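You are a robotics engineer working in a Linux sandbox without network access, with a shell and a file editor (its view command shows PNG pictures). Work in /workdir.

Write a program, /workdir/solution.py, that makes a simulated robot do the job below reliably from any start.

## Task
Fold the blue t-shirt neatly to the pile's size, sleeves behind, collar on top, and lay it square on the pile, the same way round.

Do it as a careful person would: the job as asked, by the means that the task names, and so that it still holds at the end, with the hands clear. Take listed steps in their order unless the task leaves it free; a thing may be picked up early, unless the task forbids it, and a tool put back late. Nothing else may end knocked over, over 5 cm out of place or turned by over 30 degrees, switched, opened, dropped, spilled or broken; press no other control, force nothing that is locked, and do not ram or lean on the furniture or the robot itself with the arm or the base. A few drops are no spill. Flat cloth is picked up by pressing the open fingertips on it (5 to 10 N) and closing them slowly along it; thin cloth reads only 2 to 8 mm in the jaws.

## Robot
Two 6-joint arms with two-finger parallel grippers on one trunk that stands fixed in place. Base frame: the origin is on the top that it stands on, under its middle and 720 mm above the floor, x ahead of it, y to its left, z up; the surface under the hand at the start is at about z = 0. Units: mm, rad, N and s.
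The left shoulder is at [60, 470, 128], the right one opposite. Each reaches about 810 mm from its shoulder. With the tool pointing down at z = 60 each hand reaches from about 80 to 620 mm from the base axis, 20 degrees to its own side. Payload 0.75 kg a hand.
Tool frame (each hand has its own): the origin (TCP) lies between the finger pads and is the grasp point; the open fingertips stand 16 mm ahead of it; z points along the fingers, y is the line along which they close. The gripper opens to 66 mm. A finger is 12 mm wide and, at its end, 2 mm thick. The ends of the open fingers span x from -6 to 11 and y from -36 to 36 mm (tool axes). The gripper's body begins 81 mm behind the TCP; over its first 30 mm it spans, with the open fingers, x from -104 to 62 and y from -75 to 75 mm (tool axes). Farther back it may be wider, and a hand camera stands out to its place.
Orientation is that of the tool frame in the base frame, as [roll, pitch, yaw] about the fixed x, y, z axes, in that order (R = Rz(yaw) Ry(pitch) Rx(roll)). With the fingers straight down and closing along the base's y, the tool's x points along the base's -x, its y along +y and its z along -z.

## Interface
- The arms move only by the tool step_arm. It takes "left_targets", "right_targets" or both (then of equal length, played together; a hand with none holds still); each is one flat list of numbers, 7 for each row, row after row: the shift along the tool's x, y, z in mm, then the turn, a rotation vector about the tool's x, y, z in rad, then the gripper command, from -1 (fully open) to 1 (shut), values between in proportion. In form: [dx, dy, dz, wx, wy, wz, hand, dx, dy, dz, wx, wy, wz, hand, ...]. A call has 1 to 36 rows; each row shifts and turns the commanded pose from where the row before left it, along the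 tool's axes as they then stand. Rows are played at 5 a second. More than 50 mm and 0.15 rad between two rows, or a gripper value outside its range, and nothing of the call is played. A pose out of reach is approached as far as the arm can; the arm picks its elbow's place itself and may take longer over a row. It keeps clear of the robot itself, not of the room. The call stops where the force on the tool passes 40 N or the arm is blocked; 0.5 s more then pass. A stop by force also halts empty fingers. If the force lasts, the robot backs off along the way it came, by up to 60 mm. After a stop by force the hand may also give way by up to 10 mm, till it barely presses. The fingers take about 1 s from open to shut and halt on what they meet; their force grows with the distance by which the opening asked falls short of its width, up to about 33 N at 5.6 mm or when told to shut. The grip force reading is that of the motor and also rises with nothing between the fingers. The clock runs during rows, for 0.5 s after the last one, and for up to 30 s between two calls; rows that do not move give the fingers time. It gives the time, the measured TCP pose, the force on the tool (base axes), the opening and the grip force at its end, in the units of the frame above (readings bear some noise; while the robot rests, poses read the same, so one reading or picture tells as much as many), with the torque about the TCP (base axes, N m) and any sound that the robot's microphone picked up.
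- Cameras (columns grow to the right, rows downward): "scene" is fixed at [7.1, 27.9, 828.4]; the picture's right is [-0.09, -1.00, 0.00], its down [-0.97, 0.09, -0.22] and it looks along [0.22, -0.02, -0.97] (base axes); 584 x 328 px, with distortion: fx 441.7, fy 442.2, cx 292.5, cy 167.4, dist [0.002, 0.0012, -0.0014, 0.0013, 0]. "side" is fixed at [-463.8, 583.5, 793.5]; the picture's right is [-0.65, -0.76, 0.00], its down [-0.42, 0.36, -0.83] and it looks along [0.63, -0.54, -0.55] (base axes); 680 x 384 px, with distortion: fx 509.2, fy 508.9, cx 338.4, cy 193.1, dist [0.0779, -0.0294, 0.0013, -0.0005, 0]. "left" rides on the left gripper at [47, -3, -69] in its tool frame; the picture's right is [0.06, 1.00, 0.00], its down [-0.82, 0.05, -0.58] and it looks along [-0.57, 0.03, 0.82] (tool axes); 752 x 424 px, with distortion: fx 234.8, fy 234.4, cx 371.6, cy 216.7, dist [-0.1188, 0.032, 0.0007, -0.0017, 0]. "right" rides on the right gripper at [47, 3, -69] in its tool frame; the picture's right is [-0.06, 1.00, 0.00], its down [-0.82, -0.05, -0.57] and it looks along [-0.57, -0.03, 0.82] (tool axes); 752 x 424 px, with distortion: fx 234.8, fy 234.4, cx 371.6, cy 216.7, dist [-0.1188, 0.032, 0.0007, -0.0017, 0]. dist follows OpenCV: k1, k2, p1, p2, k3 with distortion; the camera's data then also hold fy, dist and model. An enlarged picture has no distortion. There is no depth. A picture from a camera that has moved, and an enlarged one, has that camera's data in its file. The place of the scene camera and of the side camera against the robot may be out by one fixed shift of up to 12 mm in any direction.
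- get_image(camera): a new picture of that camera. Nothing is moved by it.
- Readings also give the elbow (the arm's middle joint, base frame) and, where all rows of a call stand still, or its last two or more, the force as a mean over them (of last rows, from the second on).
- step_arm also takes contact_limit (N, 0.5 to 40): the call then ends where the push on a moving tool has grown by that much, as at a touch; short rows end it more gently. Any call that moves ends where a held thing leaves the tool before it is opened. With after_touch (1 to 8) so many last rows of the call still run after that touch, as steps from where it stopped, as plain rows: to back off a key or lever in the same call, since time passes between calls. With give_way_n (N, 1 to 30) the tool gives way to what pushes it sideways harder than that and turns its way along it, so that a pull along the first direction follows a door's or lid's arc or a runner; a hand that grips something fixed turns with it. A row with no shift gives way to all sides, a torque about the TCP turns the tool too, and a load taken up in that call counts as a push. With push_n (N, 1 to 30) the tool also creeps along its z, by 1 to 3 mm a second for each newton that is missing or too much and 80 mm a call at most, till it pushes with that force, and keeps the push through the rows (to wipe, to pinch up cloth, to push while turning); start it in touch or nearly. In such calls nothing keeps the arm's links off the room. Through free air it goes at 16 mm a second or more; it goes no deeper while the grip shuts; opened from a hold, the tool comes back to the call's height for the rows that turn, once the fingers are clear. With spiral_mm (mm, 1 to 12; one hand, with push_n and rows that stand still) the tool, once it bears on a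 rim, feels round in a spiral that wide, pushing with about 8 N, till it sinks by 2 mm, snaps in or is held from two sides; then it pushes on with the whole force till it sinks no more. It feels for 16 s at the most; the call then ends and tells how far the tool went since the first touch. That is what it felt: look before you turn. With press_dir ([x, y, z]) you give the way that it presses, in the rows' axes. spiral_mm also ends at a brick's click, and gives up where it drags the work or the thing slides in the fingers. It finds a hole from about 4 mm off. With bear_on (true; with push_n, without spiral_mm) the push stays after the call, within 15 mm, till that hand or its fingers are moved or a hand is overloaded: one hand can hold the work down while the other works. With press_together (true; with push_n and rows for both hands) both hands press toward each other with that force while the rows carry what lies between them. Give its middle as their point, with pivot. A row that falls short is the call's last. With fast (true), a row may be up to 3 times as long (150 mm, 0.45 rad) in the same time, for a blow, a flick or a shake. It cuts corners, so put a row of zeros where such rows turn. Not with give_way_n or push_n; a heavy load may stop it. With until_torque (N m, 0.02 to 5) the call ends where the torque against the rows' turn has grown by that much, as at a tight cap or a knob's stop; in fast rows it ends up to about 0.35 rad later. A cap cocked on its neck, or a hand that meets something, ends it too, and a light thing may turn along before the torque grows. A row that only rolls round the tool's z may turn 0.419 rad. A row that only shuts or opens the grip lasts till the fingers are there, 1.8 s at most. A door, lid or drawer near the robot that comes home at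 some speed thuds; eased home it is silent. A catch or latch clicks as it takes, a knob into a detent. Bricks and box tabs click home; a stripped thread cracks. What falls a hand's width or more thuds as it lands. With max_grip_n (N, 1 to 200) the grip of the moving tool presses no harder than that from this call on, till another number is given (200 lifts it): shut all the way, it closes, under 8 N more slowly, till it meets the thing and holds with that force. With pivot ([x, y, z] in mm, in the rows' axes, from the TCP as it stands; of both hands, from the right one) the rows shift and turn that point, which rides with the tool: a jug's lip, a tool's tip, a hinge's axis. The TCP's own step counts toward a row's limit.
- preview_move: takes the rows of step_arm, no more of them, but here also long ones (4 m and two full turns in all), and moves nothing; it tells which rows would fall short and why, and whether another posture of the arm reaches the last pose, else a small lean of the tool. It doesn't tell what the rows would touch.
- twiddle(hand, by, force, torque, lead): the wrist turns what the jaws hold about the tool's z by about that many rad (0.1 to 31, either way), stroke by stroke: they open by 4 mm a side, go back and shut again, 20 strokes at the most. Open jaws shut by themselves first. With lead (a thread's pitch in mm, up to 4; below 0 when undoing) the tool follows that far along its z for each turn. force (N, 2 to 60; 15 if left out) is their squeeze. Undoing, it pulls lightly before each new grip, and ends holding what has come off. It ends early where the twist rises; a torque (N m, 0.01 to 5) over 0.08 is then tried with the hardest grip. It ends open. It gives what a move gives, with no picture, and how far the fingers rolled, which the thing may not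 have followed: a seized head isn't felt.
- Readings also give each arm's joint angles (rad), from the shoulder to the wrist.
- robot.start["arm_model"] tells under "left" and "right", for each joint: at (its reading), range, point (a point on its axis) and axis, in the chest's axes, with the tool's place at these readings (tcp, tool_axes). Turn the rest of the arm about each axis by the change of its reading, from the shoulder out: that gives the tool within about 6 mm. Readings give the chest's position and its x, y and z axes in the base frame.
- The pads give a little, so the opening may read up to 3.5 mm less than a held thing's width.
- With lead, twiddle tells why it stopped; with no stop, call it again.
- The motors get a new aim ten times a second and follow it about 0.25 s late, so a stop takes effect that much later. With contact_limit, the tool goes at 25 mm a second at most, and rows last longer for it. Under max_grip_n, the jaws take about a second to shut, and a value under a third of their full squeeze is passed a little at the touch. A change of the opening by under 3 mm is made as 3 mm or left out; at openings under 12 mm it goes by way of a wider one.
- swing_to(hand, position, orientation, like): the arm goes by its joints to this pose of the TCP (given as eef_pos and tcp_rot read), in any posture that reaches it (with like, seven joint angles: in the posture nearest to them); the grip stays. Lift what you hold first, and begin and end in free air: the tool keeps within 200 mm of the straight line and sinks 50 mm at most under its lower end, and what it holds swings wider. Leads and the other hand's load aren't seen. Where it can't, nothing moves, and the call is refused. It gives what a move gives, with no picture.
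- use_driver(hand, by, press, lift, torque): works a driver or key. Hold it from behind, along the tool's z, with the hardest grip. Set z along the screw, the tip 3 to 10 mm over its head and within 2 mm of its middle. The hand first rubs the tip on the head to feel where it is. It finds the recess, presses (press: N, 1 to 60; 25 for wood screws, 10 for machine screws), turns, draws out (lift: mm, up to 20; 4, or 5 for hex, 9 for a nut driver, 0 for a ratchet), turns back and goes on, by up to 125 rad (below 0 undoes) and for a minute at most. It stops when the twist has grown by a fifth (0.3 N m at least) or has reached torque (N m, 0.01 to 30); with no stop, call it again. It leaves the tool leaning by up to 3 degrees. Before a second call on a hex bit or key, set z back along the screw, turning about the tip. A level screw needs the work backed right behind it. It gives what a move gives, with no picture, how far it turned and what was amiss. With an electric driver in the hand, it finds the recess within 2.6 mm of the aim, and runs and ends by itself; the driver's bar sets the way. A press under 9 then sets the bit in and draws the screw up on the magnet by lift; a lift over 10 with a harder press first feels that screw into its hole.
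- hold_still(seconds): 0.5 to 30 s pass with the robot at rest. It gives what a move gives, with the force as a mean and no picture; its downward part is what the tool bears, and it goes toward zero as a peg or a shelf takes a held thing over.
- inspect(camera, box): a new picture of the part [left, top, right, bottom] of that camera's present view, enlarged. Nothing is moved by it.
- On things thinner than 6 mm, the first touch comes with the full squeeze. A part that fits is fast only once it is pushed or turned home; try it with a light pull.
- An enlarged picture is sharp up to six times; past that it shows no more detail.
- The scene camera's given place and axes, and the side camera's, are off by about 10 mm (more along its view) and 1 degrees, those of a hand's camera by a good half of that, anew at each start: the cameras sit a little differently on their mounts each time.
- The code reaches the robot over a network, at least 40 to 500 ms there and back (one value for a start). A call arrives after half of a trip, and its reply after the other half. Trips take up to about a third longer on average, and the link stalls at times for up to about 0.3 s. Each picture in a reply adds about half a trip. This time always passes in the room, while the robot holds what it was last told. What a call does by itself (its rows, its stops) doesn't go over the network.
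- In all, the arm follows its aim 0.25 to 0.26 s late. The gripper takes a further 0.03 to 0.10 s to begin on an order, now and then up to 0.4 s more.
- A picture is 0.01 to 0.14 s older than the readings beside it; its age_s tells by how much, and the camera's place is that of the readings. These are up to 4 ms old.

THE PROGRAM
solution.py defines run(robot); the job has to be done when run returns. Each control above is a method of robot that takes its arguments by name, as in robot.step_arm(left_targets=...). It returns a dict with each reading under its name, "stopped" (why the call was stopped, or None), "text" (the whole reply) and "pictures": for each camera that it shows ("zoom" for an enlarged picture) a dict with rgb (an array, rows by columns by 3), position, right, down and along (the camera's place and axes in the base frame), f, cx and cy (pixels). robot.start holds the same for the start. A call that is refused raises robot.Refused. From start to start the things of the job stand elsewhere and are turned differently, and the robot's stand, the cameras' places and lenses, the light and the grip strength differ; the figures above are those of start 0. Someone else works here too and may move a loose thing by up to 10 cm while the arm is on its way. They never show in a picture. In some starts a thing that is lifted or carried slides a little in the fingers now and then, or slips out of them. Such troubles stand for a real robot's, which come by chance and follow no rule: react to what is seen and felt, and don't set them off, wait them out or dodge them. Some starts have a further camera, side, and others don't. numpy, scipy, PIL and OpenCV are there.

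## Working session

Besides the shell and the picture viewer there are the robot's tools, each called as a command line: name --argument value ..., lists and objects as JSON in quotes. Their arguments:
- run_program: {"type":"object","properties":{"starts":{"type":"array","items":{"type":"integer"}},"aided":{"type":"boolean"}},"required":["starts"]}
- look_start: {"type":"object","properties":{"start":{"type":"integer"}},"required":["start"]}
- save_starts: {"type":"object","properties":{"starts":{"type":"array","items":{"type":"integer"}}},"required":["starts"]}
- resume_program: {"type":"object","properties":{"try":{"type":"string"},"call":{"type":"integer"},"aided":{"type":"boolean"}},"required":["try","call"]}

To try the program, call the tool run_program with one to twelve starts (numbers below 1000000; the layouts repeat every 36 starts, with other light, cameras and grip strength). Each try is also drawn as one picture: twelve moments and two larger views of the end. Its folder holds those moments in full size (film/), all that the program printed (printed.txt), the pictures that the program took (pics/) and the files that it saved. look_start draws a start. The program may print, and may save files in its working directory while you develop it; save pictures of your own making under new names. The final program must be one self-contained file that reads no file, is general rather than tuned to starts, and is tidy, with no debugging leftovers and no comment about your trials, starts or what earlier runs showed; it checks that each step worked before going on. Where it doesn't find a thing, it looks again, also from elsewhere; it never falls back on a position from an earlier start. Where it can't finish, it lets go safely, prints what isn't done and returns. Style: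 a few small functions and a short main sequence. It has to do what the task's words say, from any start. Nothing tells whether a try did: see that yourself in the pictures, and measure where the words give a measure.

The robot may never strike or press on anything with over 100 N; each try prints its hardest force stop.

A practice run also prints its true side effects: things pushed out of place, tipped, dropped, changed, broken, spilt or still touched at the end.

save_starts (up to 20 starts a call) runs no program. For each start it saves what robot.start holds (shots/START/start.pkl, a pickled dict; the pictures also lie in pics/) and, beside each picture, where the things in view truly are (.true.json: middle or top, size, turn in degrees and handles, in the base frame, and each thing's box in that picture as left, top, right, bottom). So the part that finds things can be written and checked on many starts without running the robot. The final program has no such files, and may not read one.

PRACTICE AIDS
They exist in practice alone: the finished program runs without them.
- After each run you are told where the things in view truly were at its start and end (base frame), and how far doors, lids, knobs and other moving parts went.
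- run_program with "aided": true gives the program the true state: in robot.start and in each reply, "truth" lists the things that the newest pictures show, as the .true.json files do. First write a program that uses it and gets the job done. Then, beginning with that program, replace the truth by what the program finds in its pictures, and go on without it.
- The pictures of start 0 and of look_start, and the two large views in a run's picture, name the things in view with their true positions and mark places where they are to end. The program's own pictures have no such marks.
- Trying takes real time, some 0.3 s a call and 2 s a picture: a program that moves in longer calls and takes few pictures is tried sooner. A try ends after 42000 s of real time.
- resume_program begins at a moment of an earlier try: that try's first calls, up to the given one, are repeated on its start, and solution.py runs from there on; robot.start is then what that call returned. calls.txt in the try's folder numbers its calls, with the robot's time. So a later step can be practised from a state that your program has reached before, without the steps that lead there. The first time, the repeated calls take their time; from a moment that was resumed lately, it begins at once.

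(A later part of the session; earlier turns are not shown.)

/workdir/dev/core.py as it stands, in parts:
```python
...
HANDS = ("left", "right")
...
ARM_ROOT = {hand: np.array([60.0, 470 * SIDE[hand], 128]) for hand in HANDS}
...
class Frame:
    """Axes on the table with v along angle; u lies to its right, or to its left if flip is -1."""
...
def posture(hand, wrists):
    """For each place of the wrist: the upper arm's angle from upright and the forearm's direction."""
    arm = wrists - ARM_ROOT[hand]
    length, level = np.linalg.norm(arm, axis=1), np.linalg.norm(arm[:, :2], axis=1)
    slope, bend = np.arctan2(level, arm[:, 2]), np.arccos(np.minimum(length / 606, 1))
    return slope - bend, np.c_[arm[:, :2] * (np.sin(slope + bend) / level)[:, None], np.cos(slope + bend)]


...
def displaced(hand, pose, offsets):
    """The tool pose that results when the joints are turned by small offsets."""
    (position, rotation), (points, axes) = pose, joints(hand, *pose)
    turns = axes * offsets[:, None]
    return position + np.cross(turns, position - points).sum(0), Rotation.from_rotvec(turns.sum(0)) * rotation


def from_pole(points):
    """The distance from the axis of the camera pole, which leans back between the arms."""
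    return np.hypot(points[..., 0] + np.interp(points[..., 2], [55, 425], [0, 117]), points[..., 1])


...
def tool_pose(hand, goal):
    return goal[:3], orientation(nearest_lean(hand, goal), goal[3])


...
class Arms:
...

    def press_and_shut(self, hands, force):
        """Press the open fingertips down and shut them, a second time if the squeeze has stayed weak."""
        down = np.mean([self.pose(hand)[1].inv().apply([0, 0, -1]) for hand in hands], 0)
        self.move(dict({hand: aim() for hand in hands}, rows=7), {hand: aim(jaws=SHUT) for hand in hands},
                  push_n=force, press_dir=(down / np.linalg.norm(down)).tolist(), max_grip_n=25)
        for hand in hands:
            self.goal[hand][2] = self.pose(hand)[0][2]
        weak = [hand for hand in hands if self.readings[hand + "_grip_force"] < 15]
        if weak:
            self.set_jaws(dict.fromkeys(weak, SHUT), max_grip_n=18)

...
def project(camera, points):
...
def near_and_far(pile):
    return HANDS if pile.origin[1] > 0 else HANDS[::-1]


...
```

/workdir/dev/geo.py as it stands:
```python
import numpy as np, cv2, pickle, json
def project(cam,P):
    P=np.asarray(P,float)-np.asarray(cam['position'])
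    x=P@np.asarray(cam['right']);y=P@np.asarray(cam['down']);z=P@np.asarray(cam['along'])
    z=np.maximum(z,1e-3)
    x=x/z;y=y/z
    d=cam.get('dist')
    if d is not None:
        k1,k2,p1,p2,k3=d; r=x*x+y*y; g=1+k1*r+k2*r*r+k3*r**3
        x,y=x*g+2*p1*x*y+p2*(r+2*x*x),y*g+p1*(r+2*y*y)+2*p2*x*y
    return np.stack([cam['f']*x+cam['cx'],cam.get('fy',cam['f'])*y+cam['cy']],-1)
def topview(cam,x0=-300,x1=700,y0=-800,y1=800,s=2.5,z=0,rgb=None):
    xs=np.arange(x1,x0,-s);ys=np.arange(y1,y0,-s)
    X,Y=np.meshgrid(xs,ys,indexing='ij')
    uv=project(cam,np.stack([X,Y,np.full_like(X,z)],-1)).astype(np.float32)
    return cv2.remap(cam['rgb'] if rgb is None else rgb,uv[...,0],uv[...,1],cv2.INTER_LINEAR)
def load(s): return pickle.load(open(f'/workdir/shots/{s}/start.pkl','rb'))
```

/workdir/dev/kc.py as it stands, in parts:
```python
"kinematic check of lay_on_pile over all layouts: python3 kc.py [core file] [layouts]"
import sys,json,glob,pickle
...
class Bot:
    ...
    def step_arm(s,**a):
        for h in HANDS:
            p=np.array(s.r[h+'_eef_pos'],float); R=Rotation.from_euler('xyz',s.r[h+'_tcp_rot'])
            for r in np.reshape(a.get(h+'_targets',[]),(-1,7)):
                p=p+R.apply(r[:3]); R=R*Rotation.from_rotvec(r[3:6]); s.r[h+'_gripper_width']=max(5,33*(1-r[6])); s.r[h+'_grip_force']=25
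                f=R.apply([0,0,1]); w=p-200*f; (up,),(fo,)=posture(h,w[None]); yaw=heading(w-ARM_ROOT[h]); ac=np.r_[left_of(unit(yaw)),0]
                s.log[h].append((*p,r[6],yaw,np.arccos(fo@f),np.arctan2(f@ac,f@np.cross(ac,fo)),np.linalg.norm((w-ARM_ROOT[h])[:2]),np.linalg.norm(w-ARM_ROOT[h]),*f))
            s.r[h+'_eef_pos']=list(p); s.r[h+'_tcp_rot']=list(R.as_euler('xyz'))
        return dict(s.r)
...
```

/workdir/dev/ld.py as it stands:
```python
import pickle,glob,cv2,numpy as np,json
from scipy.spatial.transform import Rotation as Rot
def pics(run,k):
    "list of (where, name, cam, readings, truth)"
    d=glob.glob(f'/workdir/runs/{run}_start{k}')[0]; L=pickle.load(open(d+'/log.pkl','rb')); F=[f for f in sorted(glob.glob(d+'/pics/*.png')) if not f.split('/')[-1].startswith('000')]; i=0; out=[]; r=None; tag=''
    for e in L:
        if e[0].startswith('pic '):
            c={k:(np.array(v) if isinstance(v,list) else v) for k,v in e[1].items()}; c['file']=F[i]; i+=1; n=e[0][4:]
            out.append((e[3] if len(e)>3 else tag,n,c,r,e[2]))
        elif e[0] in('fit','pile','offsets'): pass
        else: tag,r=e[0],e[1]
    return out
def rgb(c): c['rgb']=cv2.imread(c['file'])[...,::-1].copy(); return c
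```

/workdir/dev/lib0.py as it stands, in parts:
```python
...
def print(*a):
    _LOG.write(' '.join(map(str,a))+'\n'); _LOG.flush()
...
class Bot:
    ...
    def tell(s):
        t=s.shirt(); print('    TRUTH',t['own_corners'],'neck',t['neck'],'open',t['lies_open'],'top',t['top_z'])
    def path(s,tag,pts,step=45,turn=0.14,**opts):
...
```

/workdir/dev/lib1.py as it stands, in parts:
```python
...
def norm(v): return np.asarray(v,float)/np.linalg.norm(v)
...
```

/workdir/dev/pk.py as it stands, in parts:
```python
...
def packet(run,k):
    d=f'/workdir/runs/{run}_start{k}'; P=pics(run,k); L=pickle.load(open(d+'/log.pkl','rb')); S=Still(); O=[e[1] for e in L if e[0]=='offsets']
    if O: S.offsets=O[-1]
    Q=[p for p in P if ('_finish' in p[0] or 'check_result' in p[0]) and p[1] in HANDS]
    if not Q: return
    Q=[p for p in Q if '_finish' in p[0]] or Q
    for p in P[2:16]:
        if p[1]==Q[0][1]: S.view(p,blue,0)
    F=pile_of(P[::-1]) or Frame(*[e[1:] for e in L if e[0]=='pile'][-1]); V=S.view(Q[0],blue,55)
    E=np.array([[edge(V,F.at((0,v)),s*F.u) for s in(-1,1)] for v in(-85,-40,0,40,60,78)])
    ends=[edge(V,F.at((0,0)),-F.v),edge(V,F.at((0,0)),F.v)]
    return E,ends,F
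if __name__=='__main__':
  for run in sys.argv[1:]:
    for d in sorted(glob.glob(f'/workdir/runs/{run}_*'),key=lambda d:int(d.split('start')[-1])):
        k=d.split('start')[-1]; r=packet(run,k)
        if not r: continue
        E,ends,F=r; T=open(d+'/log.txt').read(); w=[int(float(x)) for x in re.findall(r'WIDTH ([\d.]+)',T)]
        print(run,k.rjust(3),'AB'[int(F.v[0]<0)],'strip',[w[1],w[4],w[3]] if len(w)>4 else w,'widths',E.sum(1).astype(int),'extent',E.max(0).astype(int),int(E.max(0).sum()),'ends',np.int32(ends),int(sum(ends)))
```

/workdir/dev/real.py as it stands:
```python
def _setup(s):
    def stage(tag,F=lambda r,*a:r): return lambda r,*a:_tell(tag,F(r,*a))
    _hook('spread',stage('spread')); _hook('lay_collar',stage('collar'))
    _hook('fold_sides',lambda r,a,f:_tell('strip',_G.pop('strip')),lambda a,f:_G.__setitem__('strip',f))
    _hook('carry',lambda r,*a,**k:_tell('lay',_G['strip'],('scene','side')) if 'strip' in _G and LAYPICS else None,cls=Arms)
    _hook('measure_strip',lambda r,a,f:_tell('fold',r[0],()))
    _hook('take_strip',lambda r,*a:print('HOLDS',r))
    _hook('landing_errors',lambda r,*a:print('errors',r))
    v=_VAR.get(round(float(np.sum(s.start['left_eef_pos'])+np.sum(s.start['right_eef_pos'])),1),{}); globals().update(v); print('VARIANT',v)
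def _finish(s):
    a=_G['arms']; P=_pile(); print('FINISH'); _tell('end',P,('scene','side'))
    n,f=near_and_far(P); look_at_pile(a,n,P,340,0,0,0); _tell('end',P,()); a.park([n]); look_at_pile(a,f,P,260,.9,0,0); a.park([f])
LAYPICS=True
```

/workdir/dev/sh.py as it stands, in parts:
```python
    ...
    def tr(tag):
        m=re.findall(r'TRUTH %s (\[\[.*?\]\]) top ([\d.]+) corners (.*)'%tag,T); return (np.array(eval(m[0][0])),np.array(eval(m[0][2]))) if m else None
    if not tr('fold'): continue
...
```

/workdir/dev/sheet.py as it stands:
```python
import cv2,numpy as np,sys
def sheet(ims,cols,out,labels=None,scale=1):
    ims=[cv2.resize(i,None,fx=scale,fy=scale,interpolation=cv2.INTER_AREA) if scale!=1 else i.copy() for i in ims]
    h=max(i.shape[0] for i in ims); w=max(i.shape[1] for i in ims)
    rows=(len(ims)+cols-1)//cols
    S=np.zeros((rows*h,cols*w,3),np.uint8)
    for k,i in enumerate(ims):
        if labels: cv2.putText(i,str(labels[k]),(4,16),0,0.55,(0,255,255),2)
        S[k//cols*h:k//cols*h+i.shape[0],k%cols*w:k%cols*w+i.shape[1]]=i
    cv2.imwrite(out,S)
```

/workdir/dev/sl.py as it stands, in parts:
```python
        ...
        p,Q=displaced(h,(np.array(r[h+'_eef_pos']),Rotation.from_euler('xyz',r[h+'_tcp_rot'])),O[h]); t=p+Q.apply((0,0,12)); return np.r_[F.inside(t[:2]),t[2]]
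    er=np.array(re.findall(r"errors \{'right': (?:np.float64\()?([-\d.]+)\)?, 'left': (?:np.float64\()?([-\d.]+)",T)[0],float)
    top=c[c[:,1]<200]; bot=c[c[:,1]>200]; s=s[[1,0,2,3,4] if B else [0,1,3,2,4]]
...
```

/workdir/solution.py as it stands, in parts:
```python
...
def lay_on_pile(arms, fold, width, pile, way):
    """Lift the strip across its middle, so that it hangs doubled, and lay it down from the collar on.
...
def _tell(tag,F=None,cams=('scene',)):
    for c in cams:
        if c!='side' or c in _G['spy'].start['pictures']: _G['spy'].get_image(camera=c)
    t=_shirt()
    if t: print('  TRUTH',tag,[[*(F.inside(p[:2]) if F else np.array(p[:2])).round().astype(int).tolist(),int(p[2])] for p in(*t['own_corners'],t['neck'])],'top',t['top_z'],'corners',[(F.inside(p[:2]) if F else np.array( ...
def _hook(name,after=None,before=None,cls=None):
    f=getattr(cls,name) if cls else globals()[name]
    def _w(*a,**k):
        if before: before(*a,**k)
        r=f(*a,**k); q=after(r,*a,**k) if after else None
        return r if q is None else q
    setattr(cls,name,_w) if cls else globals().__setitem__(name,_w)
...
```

```bash
cd /workdir/dev; cat > tb.py <<'E'
from off import *
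from pk import packet
import re
# last stage: what was gripped vs. how the packet came out (F = far side, -u; N = near side, +u)
def table(runs):
 R=[]
 for run in runs:
  for d in sorted(glob.glob(f'/workdir/runs/{run}_*'),key=lambda d:int(d.split('start')[-1])):
    k=d.split('start')[-1]; L=pickle.load(open(d+'/log.pkl','rb')); T=open(d+'/log.txt').read()
    def tr(tag):
        m=re.findall(r'TRUTH %s (\[\[.*?\]\]) top ([\d.]+) corners (.*)'%tag,T); return (np.array(eval(m[0][0])),np.array(eval(m[0][2]))) if m else None
    if not(tr('fold') and tr('end')): continue
    P=Frame(*[e[1:] for e in L if e[0]=='pile'][-1]); hs=near_and_far(P)[::-1]; O=[e[1] for e in L if e[0]=='offsets'][-1]
    I=[i for i,e in enumerate(L) if e[0].endswith('press_and_shut') and 'lay_on_pile' in e[0]]; M=[e for e in L[I[-1]:] if e[0].endswith('lay_on_pile')]
    H=eval(re.findall(r'HOLDS (.*)',T)[0].replace('np.float64','')); w=[int(float(x)) for x in re.findall(r'WIDTH ([\d.]+)',T)]
    f,e=tr('fold'),tr('end'); E,ends,_=packet(run,k); r=L[I[-1]][1]
    def pose(r,h): return displaced(h,(np.array(r[h+'_eef_pos']),Rotation.from_euler('xyz',r[h+'_tcp_rot'])),O[h])
    def tips(r): return np.array([pose(r,h)[0]+pose(r,h)[1].apply((0,0,10)) for h in hs])
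    t0=tips(r); t1=tips(M[-5][1]); c=e[1]; lo=c[c[:,1]<0]; hi=c[c[:,1]>0]; cf=f[1]; hem=np.sort(cf[cf[:,1]<0][:,0])
    row=dict(run=run,k=k,A=int(P.v[0]>0),n=len(I),wF=r[hs[0]+'_gripper_width'],wN=r[hs[1]+'_gripper_width'],w2F=M[-1][1][hs[0]+'_gripper_width'],w2N=M[-1][1][hs[1]+'_gripper_width'],uF=H[hs[0]][0],uN=H[hs[1]][0],zF=t0[0,2],zN=t0[1,2],
      span=np.linalg.norm(t0[0]-t0[1]),stretch=np.linalg.norm(t1[0]-t1[1])-np.linalg.norm(t0[0]-t0[1]),top=w[1],mid=w[4],hemF=f[0][0,0],hemN=f[0][1,0],cuffF=f[0][2,0],cuffN=f[0][3,0],neck=f[0][4,0],
      foldF=-lo[:,0].min(),foldN=lo[:,0].max(),w0=E.sum(1)[0],ws=E.sum(1)[3],open=100*[x for p in L if p[0].startswith('pic') and p[2] for x in p[2] if 'blue' in x['name']][-1]['lies_open'],dhF=f[0][0,0]-e[0][0,0],dhN=e[0][1,0]-f[0][1,0],dneck=e[0][4,0]-f[0][4,0],ztop=float(re.findall(r'TRUTH end .*? top ([\d.]+)',T)[0]))
    R.append(row)
 return R
if __name__=='__main__':
    R=table(sys.argv[1:]); pickle.dump(R,open('/tmp/tb.pkl','wb')); K=list(R[0]); print(' '.join(k[:5].rjust(5) for k in K))
    for r in sorted(R,key=lambda r:r['open']): print(' '.join(('%5.1f'%r[k] if k[:2] in('wF','wN','w2') else '%5d'%float(r[k])) for k in K))
E
python3 tb.py 034 035 036
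```

```text
Traceback (most recent call last):
  File "/workdir/dev/tb.py", line 26, in <module>
    R=table(sys.argv[1:]); pickle.dump(R,open('/tmp/tb.pkl','wb')); K=list(R[0]); print(' '.join(k[:5].rjust(5) for k in K))
  File "/workdir/dev/tb.py", line 15, in table
    H=eval(re.findall(r'HOLDS (.*)',T)[0].replace('np.float64','')); w=[int(float(x)) for x in re.findall(r'WIDTH ([\d.]+)',T)]
  File "<string>", line 1, in <module>
NameError: name 'array' is not defined. Did you forget to import 'array'?
```

```bash
cd /workdir/dev; sed -i "s/.replace('np.float64',''))/.replace('np.float64','').replace('array','np.array')); H={h:(np.ravel(x[0])[0],0) for h,x in H.items()}/" tb.py; python3 tb.py 034 035 036; python3 - <<'E'
from off import *
L=pickle.load(open('/workdir/runs/036_start230/log.pkl','rb')); O=[e[1] for e in L if e[0]=='offsets'][-1]; print(np.degrees(O['left']))
M=[e for e in L if e[0].startswith('lay_on_pile')][-6:]
def cl(h,p,R):
    f=R.apply([0,0,1]); w=p-200*f; up,fo=posture(h,w[None]); body=p+R.apply((-24,0,-69))
    return 'wrist',w.round(),'reach %.0f'%np.linalg.norm(w-ARM_ROOT[h]),'forearm %.0f'%from_pole(w-fo*np.arange(0,200,40)[:,None]).min(),'body %.0f'%from_pole(body),'up %.2f'%up[0],'pitch %.2f'%np.arccos(fo[0]@f)
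for e in M:
    r=e[1]; g=tool_pose('left',e[2]['left']); print(e[0]); print('  goal',*cl('left',*g)); print('  cmd ',*cl('left',*displaced('left',g,-O['left']))); print('  read',*cl('left',np.array(r['left_eef_pos']),Rotation.from_euler('xyz',r['left_tcp_rot'])),r['left_joint angles'] if 'left_joint angles' in r else list(r),r['left_elbow'])
E
```

```text
  run     k     A     n    wF    wN   w2F   w2N    uF    uN    zF    zN  span stret   top   mid  hemF  hemN cuffF cuffN  neck foldF foldN    w0    ws  open   dhF   dhN dneck  ztop
   36   222     1     1   6.6   7.5   5.7   7.0   -38    35    15    12    70     9   181   173   -24    46   -29    68     2    70    76   153   165    26    28   -43   -35    88
   34   123     1     1   6.6   6.3   6.6   6.3   -41    39    15    19    77     7   175   175     0    47   -46    84    10    81    69   105   181    27    14    -8     7    83
   34   137     0     1   5.5   6.0   5.3   5.8   -43    42    14    14    82     4   174   179   -32    39   -52    50    20   101    67   169   193    27    -5   -27   -22    89
   36   223     1     1   5.4   6.9   5.1   6.2   -37    39    10    14    74     5   184   167    -7    59   -57    62     8    71    87   158   183    27    19   -33    -1    84
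   35   153     0     1   8.0   8.0   6.8   6.1   -43    40    14    12    81     9   159   176   -39    37   -83    41    -3    82    87   168   186    28    -6   -13     3    80
   36   236     0     1   5.6   5.9   5.0   5.6   -40    40    11     9    76     9   184   169   -23    69   -50    54    -3    86    91   168   189    28    11   -39   -13    83
   34   111     1     1   7.0   6.2   6.5   6.0   -42    43    11    11    82     6   180   180   -15    64   -24    71    -8    85    85   167   191    28    23    -4    16    84
   34   132     1     1   8.0   7.0   6.2   6.8   -39    40    14    10    76     8   181   171   -22    42   -45    63     0    85    77   169   194    28     7     2     9    82
   34   141     0     1   6.4   7.3   5.1   6.8   -38    38    13    10    73     7   150   162   -41    33   -80    50    -8    88    70   161   192    28    -5     1    14    80
   34   154     0     1   5.8   5.5   5.2   5.5   -38    39    12    10    74     8   158   162   -34    30   -67    45     1    67    78   162   202    28    11    -5     1    82
   35   177     0     1   6.1   5.4   5.8   5.4   -41    40    12    11    77     7   181   174   -45    21   -53    47   -23    75    81   173   202    28     1    15    -7    87
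   36   224     1     1   5.9   5.9   5.3   5.6   -40    40    12    11    77     7   180   169   -13    56   -44    72     1    89    77     0     0    28    10    -9    13    80
   34   140     0     1   5.9   5.9   5.9   5.9   -41    38    12     6    76     8   178   166   -49    46   -67    51   -12    75    96   172   215    30   -14    13    -9    78
   34   149     0     1   4.8   7.0   4.8   5.9   -41    40    14     9    78     5   176   170   -49    42   -62    32     1   110    80   187   204    30    24   -12    -4    85
   34   178     1     1   6.1   6.5   6.1   5.8   -44    39    16    10    80     2   185   179   -25    57   -26    62    -7    87    91   175   195    30    17   -42    13    79
   34   216     1     1   6.7   6.1   6.5   5.9   -50    51    16     9    97     8   186   190   -17    52   -10    58    -1   100    79   163   203    30    15   -17    10    80
   35   134     0     1   6.4   7.1   6.0   5.8   -40    38    10     7    75     8   184   167   -41    28   -58    43   -17    89    85   180   198    30    -7    13    13    84
   35   168     1     1   6.9   5.9   6.4   5.7   -40    39    14    10    77     9   183   174   -22    44   -53    57     6    88    81   179   192    30    11     6    -8    81
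   35   252     1     1   7.2   7.4   6.4   6.6   -43    44    15    10    84     2   180   177   -20    45   -49    72    -3    96    83   178   199    30     8    -3    14    81
   36   221     0     1   5.3   6.7   5.0   6.2   -40    40    14     7    77     3   174   168   -34    39   -72    20    -4    91    78   179   201    30     5     4    10    83
   36   251     1     1   6.2   6.8   5.9   5.9   -43    45    10    11    85     8   188   181   -20    58   -36    60     1    88    91   179   200    30    11     7   -11    78
   34   127     1     1   6.8   6.5   6.1   6.3   -45    43    13     8    85     4   190   183   -37    33   -27    49    -7    95    83   184   206    31   -11    16     7    80
   34   129     1     1   6.6   6.9   5.5   6.6   -51    50    13    10    98     4   186   192   -24    58   -13    65     1    92    88   184   199    31    11   -22    -2    79
   35   126     0     1   5.3   7.0   5.0   6.2   -42    40    11    10    79     1   174   172   -58    21   -67    34   -13   103    79   186   188    31    -8    11    -7    81
   35   159     1     1   5.9   6.2   5.5   5.9   -48    47    13     8    92     7   189   186    -8    90   -12    58     1    86    85   185   206    31    29   -27    16    83
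   35   173     0     1   5.4   5.8   5.1   5.4   -45    44    12    14    85     6   186   182   -68    31   -53    45     6   109    71   183   194    31     7   -11   -10    82
   35   176     0     1   6.3   6.3   5.9   5.9   -46    40    12    11    83     6   187   178   -38    42   -54    23   -15    95    88   181   209    31    11   -26     9    82
   35   185     0     1   5.9   6.1   5.3   5.5   -40    40    13    10    77     7   175   171   -38    33   -64    11     3   100    81   183   203    31    44     5    -8    81
   36   230     1     1   6.5   6.5   6.1   6.1   -43    42    12    10    82     9   185   181   -25    75   -50    58     4    93    95   182   201    31    30   -20    -8    80
   36   238     1     1   7.5   6.4   6.0   5.8   -40    43    11     8    80    13   188   178   -18    67    -8    78    -6    79    89   173   206    31    22    17     0    82
   36   249     0     1   5.4   5.6   4.4   5.3   -40    39    12    10    76     4   181   173   -45    25   -64    49   -13    90    89   183   203    31   -17    13    20    82
   35   147     1     1   7.0   6.6   5.8   6.0   -45    48    11     9    90     3   189   185   -20    92   -35    64     2    94    92   190   201    32    17   -22    22    79
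   35   214     1     1   5.0   5.4   5.0   4.7   -43    38    13    12    78     4   185   178   -22    47   -50    55    -1    89    92   181   203    32    42   -12     9    81
   36   227     0     1   6.4   5.8   6.0   5.5   -52    52    13    13   102     5   193   193   -42    43   -49    37    -4    99    95   183   203    32     1     2    -6    79
   36   246     0     1   6.6   7.3   5.9   6.6   -53    52    10    16   102     7   188   198   -51    19   -49    32     4    88    96   188   228    32    -1    33    24    80
   36   243     0     2   4.7   6.1   4.3   5.4   -56    48    10    11   101     1   189   185   -67     6   -69    21   -13   119    82   200   221    34    25    23     4    84
[ 0.9 -0.1 -0.  -2.4  0.4  1.2 -0.   1.6]
lay_on_pile
  goal wrist [155.  22. 319.] reach 497 forearm 239 body 290 up 0.56 pitch 0.34
  cmd  wrist [147.  23. 313.] reach 492 forearm 229 body 282 up 0.56 pitch 0.29
  read wrist [145.  24. 313.] reach 491 forearm 228 body 280 up 0.56 pitch 0.29 [1.382, 0.37, 0.0, 1.447, -0.698, 0.288, 0.731] [91.0, 309.0, 386.0]
lay_on_pile
  goal wrist [ 65. -28. 244.] reach 512 forearm 128 body 209 up 0.78 pitch 0.45
  cmd  wrist [ 56. -26. 238.] reach 508 forearm 116 body 202 up 0.77 pitch 0.42
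  read wrist [ 54. -25. 237.] reach 507 forearm 114 body 200 up 0.77 pitch 0.42 [1.581, 0.585, 0.0, 1.354, -1.002, 0.415, 1.14] [58.1, 255.2, 345.1]
lay_on_pile
  goal wrist [ 26. -60. 218.] reach 538 forearm 86 body 193 up 0.93 pitch 0.54
  cmd  wrist [ 16. -56. 212.] reach 534 forearm 75 body 187 up 0.92 pitch 0.51
  read wrist [ 17. -54. 212.] reach 533 forearm 76 body 188 up 0.92 pitch 0.51 [1.653, 0.726, 0.0, 1.187, -0.805, 0.506, 1.011] [39.9, 227.0, 312.8]
lay_on_pile
  goal wrist [ 25. -68. 214.] reach 546 forearm 86 body 194 up 0.96 pitch 0.55
  cmd  wrist [ 14. -64. 208.] reach 542 forearm 75 body 189 up 0.96 pitch 0.51
  read wrist [ 17. -55. 213.] reach 533 forearm 76 body 188 up 0.92 pitch 0.51 [1.653, 0.726, 0.0, 1.183, -0.799, 0.508, 1.011] [39.9, 227.0, 312.8]
lay_on_pile.let_go.set_jaws
  goal wrist [ 25. -68. 214.] reach 546 forearm 86 body 194 up 0.96 pitch 0.55
  cmd  wrist [ 14. -64. 208.] reach 542 forearm 75 body 189 up 0.96 pitch 0.51
  read wrist [ 17. -55. 213.] reach 533 forearm 76 body 189 up 0.92 pitch 0.51 [1.653, 0.726, 0.0, 1.183, -0.799, 0.506, 1.011] [39.9, 227.0, 312.8]
lay_on_pile.let_go
  goal wrist [  8. -70. 269.] reach 560 forearm 86 body 199 up 0.93 pitch 0.68
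  cmd  wrist [ -3. -66. 263.] reach 556 forearm 75 body 194 up 0.92 pitch 0.63
  read wrist [ 17. -55. 213.] reach 533 forearm 76 body 189 up 0.92 pitch 0.51 [1.653, 0.728, 0.0, 1.183, -0.815, 0.504, 1.031] [39.9, 227.0, 312.8]
```

```bash
cd /workdir/runs; for k in 222 223 236 243 246 224 251 227; do echo $k $(ls 036_start$k/pics | grep -c side) $(ls 036_start$k/film | tr '\n' ' '); done; cat ../dev/rs.py ../dev/b3.py ../dev/r.sh
```

```text
222 14 00_0s.png 01_13s.png 02_40s.png 03_52s.png 04_75s.png 05_88s.png 06_114s.png 07_137s.png 08_146s.png 09_160s.png 10_202s.png 11_223s.png
223 14 00_0s.png 01_12s.png 02_33s.png 03_60s.png 04_72s.png 05_91s.png 06_104s.png 07_117s.png 08_124s.png 09_151s.png 10_189s.png 11_202s.png
236 14 00_0s.png 01_12s.png 02_39s.png 03_59s.png 04_71s.png 05_90s.png 06_109s.png 07_117s.png 08_130s.png 09_145s.png 10_187s.png 11_199s.png
243 14 00_0s.png 01_13s.png 02_39s.png 03_51s.png 04_70s.png 05_90s.png 06_103s.png 07_123s.png 08_131s.png 09_152s.png 10_191s.png 11_213s.png
246 14 00_0s.png 01_12s.png 02_32s.png 03_54s.png 04_76s.png 05_92s.png 06_107s.png 07_123s.png 08_131s.png 09_152s.png 10_184s.png 11_204s.png
224 14 00_0s.png 01_11s.png 02_32s.png 03_59s.png 04_71s.png 05_90s.png 06_103s.png 07_116s.png 08_122s.png 09_148s.png 10_181s.png 11_191s.png
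251 14 00_0s.png 01_11s.png 02_32s.png 03_59s.png 04_72s.png 05_90s.png 06_103s.png 07_115s.png 08_123s.png 09_149s.png 10_182s.png 11_193s.png
227 14 00_0s.png 01_14s.png 02_43s.png 03_55s.png 04_73s.png 05_89s.png 06_113s.png 07_132s.png 08_143s.png 09_160s.png 10_203s.png 11_226s.png
"rs.py RUN START 'body' [core] -> solution.py that restores offsets/pile and runs body(arms,pile,way)"
import sys,pickle,re,numpy as np
run,k,body=sys.argv[1:4]; d=f'/workdir/runs/{run}_start{k}'; L=pickle.load(open(d+'/log.pkl','rb')); T=open(d+'/log.txt').read()
O=[e[1] for e in L if e[0]=='offsets'][-1]; P=[e[1:] for e in L if e[0]=='pile'][-1]
M=[[float(x) for x in m.split(',')] for m in re.findall(r'array\(\[(.*?)\]\)',re.findall(r'MOUNT (.*)',T)[-1])]
s=open(sys.argv[4] if len(sys.argv)>4 else 'core.py').read()+open('spy.py').read()+open('real.py').read()+'_VAR={}\n'
s+='''
def fold_shirt(arms):
    arms.offsets={h:np.array(o) for h,o in %r.items()}; arms.mounts={h:[np.array(m)]*5 for h,m in zip(HANDS,%r)}
    for h in HANDS: arms.take_measured(h,arms.opening(h))
    pile=Frame(%r,%r); way=-np.sign(pile.v[0]); _G['pile']=pile; _REC.append(('offsets',dict(arms.offsets))); _REC.append(('pile',pile.origin,pile.angle))
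    body(arms,pile,way)
'''%({h:o.tolist() for h,o in O.items()},M,P[0].tolist(),float(P[1]))
open('/workdir/solution.py','w').write(s+open(body).read())
HN,HF,DN,DF=48,48,.2,.2
LEGS=((160, 229,1), (145, 216,1), (84, 184,1), (-20, 89,.6), (-78, 41,0), (-97, 27,0))
def astride(frame, v, z, way, lifted=0.0, jaws=KEEP, wider=0, **pace):
    near, far = HANDS[::int(way)]
    places = {near: frame.at((HN + wider, v)), far: frame.at((-HF - wider, v))}
    shift = sum(into_reach(hand, place, z) for hand, place in places.items())
    far_goal = aim(places[far] + shift, z, heading(frame.u), frame.u * (0.89 + DF * lifted), jaws)
    near_lean = max(0.29 + DN * lifted, 1.18 - nearest_lean(far, far_goal) @ frame.u)
    near_goal = aim(places[near] + shift, z, heading(-frame.u), -frame.u * near_lean, jaws)
    return dict({near: near_goal, far: far_goal}, **pace)
def lay_on_pile(arms, fold, pile):
    way = -np.sign(pile.v[0])
    fold = Frame(fold.at((-4, 0)), fold.angle)
    arms.move(astride(fold, 0, 200, way), astride(fold, 0, 80, way))
    arms.pinch(astride(fold, 0, 45, way, jaws=62), "the strip", thickness=3.9, force=9, farther=0)
    first, last = fold.at((0, 110 if way < 0 else 0)), pile.at((0, 162))
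    high, turn = PILE_TOP + FOLDED_LENGTH + 22, wrap(pile.angle - fold.angle)
    arms.carry(astride(fold, 10, 90, way, step=25),
               *[astride(Frame(first + (last - first) * share, fold.angle + turn * share), 0, high, way, share, wider=3*share)
                 for share in np.linspace(0, 1, 5)], step=30)
    for v, z, l in LEGS:
        arms.carry(astride(pile, v, PILE_TOP + z, way, l, rows=3, wider=3), step=25)
    arms.let_go(HANDS, away=-pile.v * 15)
def body(arms,pile,way):
    fold=measure_strip(arms,free_place(pile,way)); print('FOLD',fold.origin,fold.angle)
    lay_on_pile(arms,fold,pile)
#!/bin/bash
# r.sh RUN: summary of a resumed try
python3 pk.py $1; python3 sz.py $1; grep -h "TRUTH end\|total\|Not done\|CRASH\|WARN" ../runs/$1_*/log.txt | uniq | cut -c1-260; grep -h -A2 "lay_on_pile.pinch.press_and_shut" ../runs/$1_*/log.txt | cut -c1-150; python3 endv.py $1
```

View /workdir/runs/036_start222/film.png

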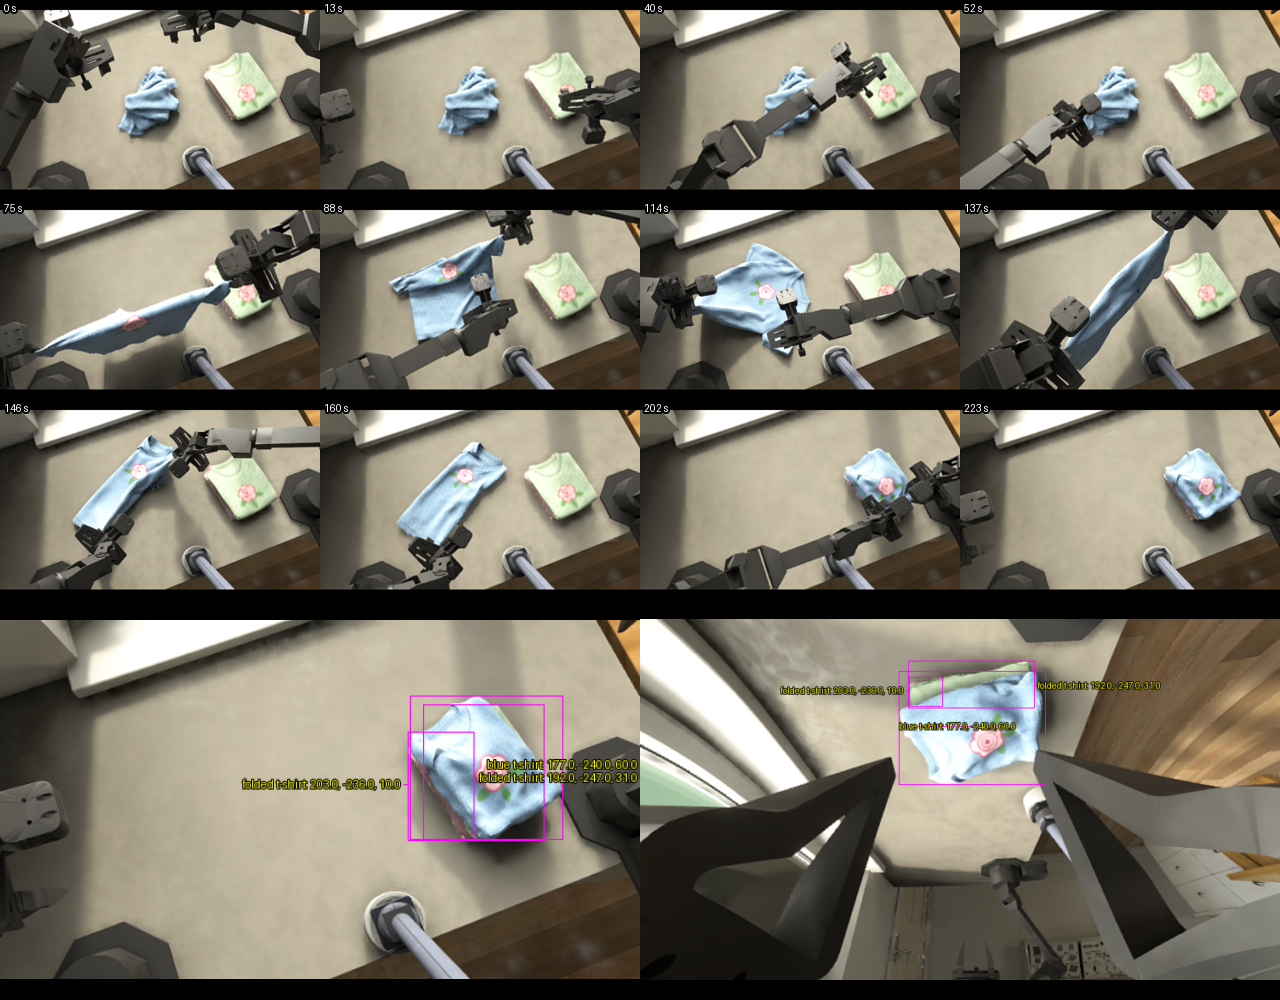

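```bash
cd /workdir/dev; cat > rs2.py <<'E'
"rs2.py RUN START 'extra code' -> solution.py that redoes lay_on_pile from the logged fold frame; prints the call to resume at"
import sys,pickle,re,subprocess,numpy as np
run,k=sys.argv[1:3]; d=f'/workdir/runs/{run}_start{k}'; L=pickle.load(open(d+'/log.pkl','rb')); T=open(d+'/log.txt').read()
call=int(re.findall(r'^(\d+) lay_on_pile',T,re.M)[0])-1; w=[float(x) for x in re.findall(r'WIDTH ([\d.]+)',T)][4]
g=[e for e in L if e[0].startswith('lay_on_pile')][0][2]; P=[e[1:] for e in L if e[0]=='pile'][-1]; hs=('left','right') if P[0][1]>0 else ('right','left')
tip=lambda a:a[:2]+12*np.sin(np.linalg.norm(a[4:6]))*a[4:6]/np.linalg.norm(a[4:6])
n,f=tip(g[hs[0]]),tip(g[hs[1]]); ang=np.arctan2(*(n-f)[::-1])+np.pi/2
open('/tmp/body.py','w').write((open(sys.argv[3]).read() if len(sys.argv)>3 else '')+'''
def body(arms,pile,way):
    fold=Frame(%r,%r); _tell('fold',fold,()); [print('    WIDTH',%r) for _ in range(5)]
    _hook('carry',lambda r,*a,**k:_tell('hang',pile,('scene','side','left','right')),cls=Arms)
    lay_on_pile(arms,fold,%r,pile,way)
'''%(((n+f)/2).tolist(),float(ang),w,w))
subprocess.run(['python3','rs.py',run,k,'/tmp/body.py']); print('resume',f'{run}_start{k}','call',call,'width',w)
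E
python3 rs2.py 036 222; tail -12 ../solution.py | cut -c1-200; sed -n 115,122p ../runs/036_start222/calls.txt | cut -c1-120; grep -n "lay_on_pile" ../runs/036_start222/log.txt | head -3
```

```text
resume 036_start222 call 116 width 173.0
_VAR={}

def fold_shirt(arms):
    arms.offsets={h:np.array(o) for h,o in {'left': [-0.018106564066779234, 2.3364010316614752e-05, -0.0011418340837089543, 0.06278475671908504, 0.0014749745529466765, -0.028615189845172827, -0.004541
    for h in HANDS: arms.take_measured(h,arms.opening(h))
    pile=Frame([198.2779527005056, -248.76815828455491],0.17289060992169156); way=-np.sign(pile.v[0]); _G['pile']=pile; _REC.append(('offsets',dict(arms.offsets))); _REC.append(('pile',pile.origin,pil
    body(arms,pile,way)

def body(arms,pile,way):
    fold=Frame([296.2240541267355, 139.1636535252002],-1.0559748061442624); _tell('fold',fold,()); [print('    WIDTH',173.0) for _ in range(5)]
    _hook('carry',lambda r,*a,**k:_tell('hang',pile,('scene','side','left','right')),cls=Arms)
    lay_on_pile(arms,fold,173.0,pile,way)
115 172.2 s get_image
116 174.4 s step_arm
117 178.5 s step_arm
118 179.8 s step_arm
119 181.3 s step_arm
120 185.0 s step_arm
121 191.6 s step_arm
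122 192.9 s step_arm
204:117 lay_on_pile.take_strip wall 3 clock 178.5 
207:118 lay_on_pile.take_strip.pinch wall 4 clock 179.8 
210:119 lay_on_pile.take_strip.pinch wall 19 clock 181.3 
```

resume_program --try "036_start222" --call 116 --aided true

```text
start 222: the program ran to its end; ended at 226 s after 44 calls; force stops 0; side effects: none; picture: runs/037_start222/film.png
truly, at the start (base frame, mm): blue t-shirt middle [249.0, 71.0, 25.0], its own corners (two of the hem, then the upper outer ends) [[211.0, 84.0, 2.0], [254.0, 37.0, 38.0], [274.0, -36.0, 18.0], [194.0, 174.0, 1.0]], the middle of its top edge [371.0, 23.0, 5.0], 23% lying open; folded t-shirt middle [192.0, -247.0, 31.0], turned -81.0 degrees; folded t-shirt middle [203.0, -236.0, 10.0], turned -84.0 degrees
truly, at the end (base frame, mm): blue t-shirt middle [178.0, -245.0, 59.0], its own corners (two of the hem, then the upper outer ends) [[248.0, -202.0, 46.0], [235.0, -283.0, 45.0], [244.0, -211.0, 59.0], [256.0, -269.0, 49.0]], the middle of its top edge [294.0, -206.0, 43.0], 26% lying open; folded t-shirt middle [192.0, -247.0, 31.0], turned -81.0 degrees; folded t-shirt middle [203.0, -236.0, 10.0], turned -84.0 degrees
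```

```bash
cd /workdir/dev; grep "TRUTH\|HOLDS\|total" ../runs/037_*/log.txt | cut -c1-200; cat > hv.py <<'E'
from off import *
# pictures taken during the hang: hv.py RUN START stages
run,k=sys.argv[1:3]; P=[p for p in pics(run,k) if 'lay_on_pile' in p[0]]; n=len({p[1] for p in P}); I=[]
for s in map(int,sys.argv[3].split(',')):
    for p in P[n*s:n*s+n]:
        c=rgb(p[2]); im=c['rgb'][...,::-1]
        if p[1] in HANDS: im=cv2.resize(im[:,164:588],(400,400))
        else:
            t=[x for x in p[4] if 'blue' in x['name']][0]; q=project(c,t['centre']); im=cv2.resize(cv2.getRectSubPix(im.copy(),(200 if p[1]=='scene' else 160,)*2,tuple(map(float,q))),(400,400),interpolation=cv2.INTER_CUBIC)
        I.append(im)
sheet(I,n,'../view/a.png')
E
python3 hv.py 037 222 0,2,3,4
```

```text
  TRUTH fold [[-24, -194, 2], [45, -189, 2], [-29, 157, 20], [68, 126, 1], [2, 224, 2]] top 41.0 corners [[101, -183], [99, 211], [-67, 213], [-77, -191]]
HOLDS {'left': (np.float64(-36.83539939252605), 0.89), 'right': (np.float64(37.72232774287775), 0.31)}
  TRUTH hang [[-32, 114, 86], [16, 110, 113], [-30, 141, 112], [29, 153, 107], [-6, 190, 56]] top 292.0 corners [[-66, 90], [63, 120], [69, 177], [-80, 184]]
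  TRUTH hang [[-27, 120, 75], [15, 110, 109], [-24, 146, 103], [30, 163, 101], [3, 211, 53]] top 285.0 corners [[9, 83], [74, 170], [19, 221], [-94, 149]]
  TRUTH hang [[-39, 107, 60], [11, 107, 85], [-37, 133, 86], [17, 150, 78], [-16, 170, 27]] top 263.0 corners [[-73, 85], [60, 118], [60, 177], [-89, 173]]
  TRUTH hang [[-33, 65, 46], [14, 45, 56], [-34, 79, 58], [24, 86, 51], [-15, 123, 2]] top 235.0 corners [[-81, 37], [65, 57], [66, 125], [-93, 116]]
  TRUTH hang [[-34, 65, 46], [38, 50, 47], [-37, 80, 47], [22, 77, 43], [-17, 124, 2]] top 142.0 corners [[-87, -34], [69, -43], [66, 135], [-91, 119]]
  TRUTH hang [[-36, 62, 46], [39, 39, 46], [-33, 61, 58], [26, 64, 47], [-28, 114, 35]] top 97.0 corners [[-86, -85], [73, -88], [68, 115], [-78, 119]]
  TRUTH hang [[-38, 57, 46], [41, 30, 46], [-30, 51, 60], [30, 51, 50], [-26, 102, 43]] top 88.0 corners [[-78, -100], [68, -108], [72, 100], [-75, 104]]
  TRUTH end [[-36, 62, 46], [42, 37, 45], [-27, 57, 59], [32, 60, 49], [-25, 107, 43]] top 84.0 corners [[-77, -107], [77, -108], [74, 107], [-77, 111]]
  TRUTH end [[-36, 62, 46], [42, 37, 45], [-27, 57, 59], [32, 60, 49], [-25, 107, 43]] top 84.0 corners [[-77, -107], [77, -108], [74, 107], [-77, 111]]
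total wall 435
```

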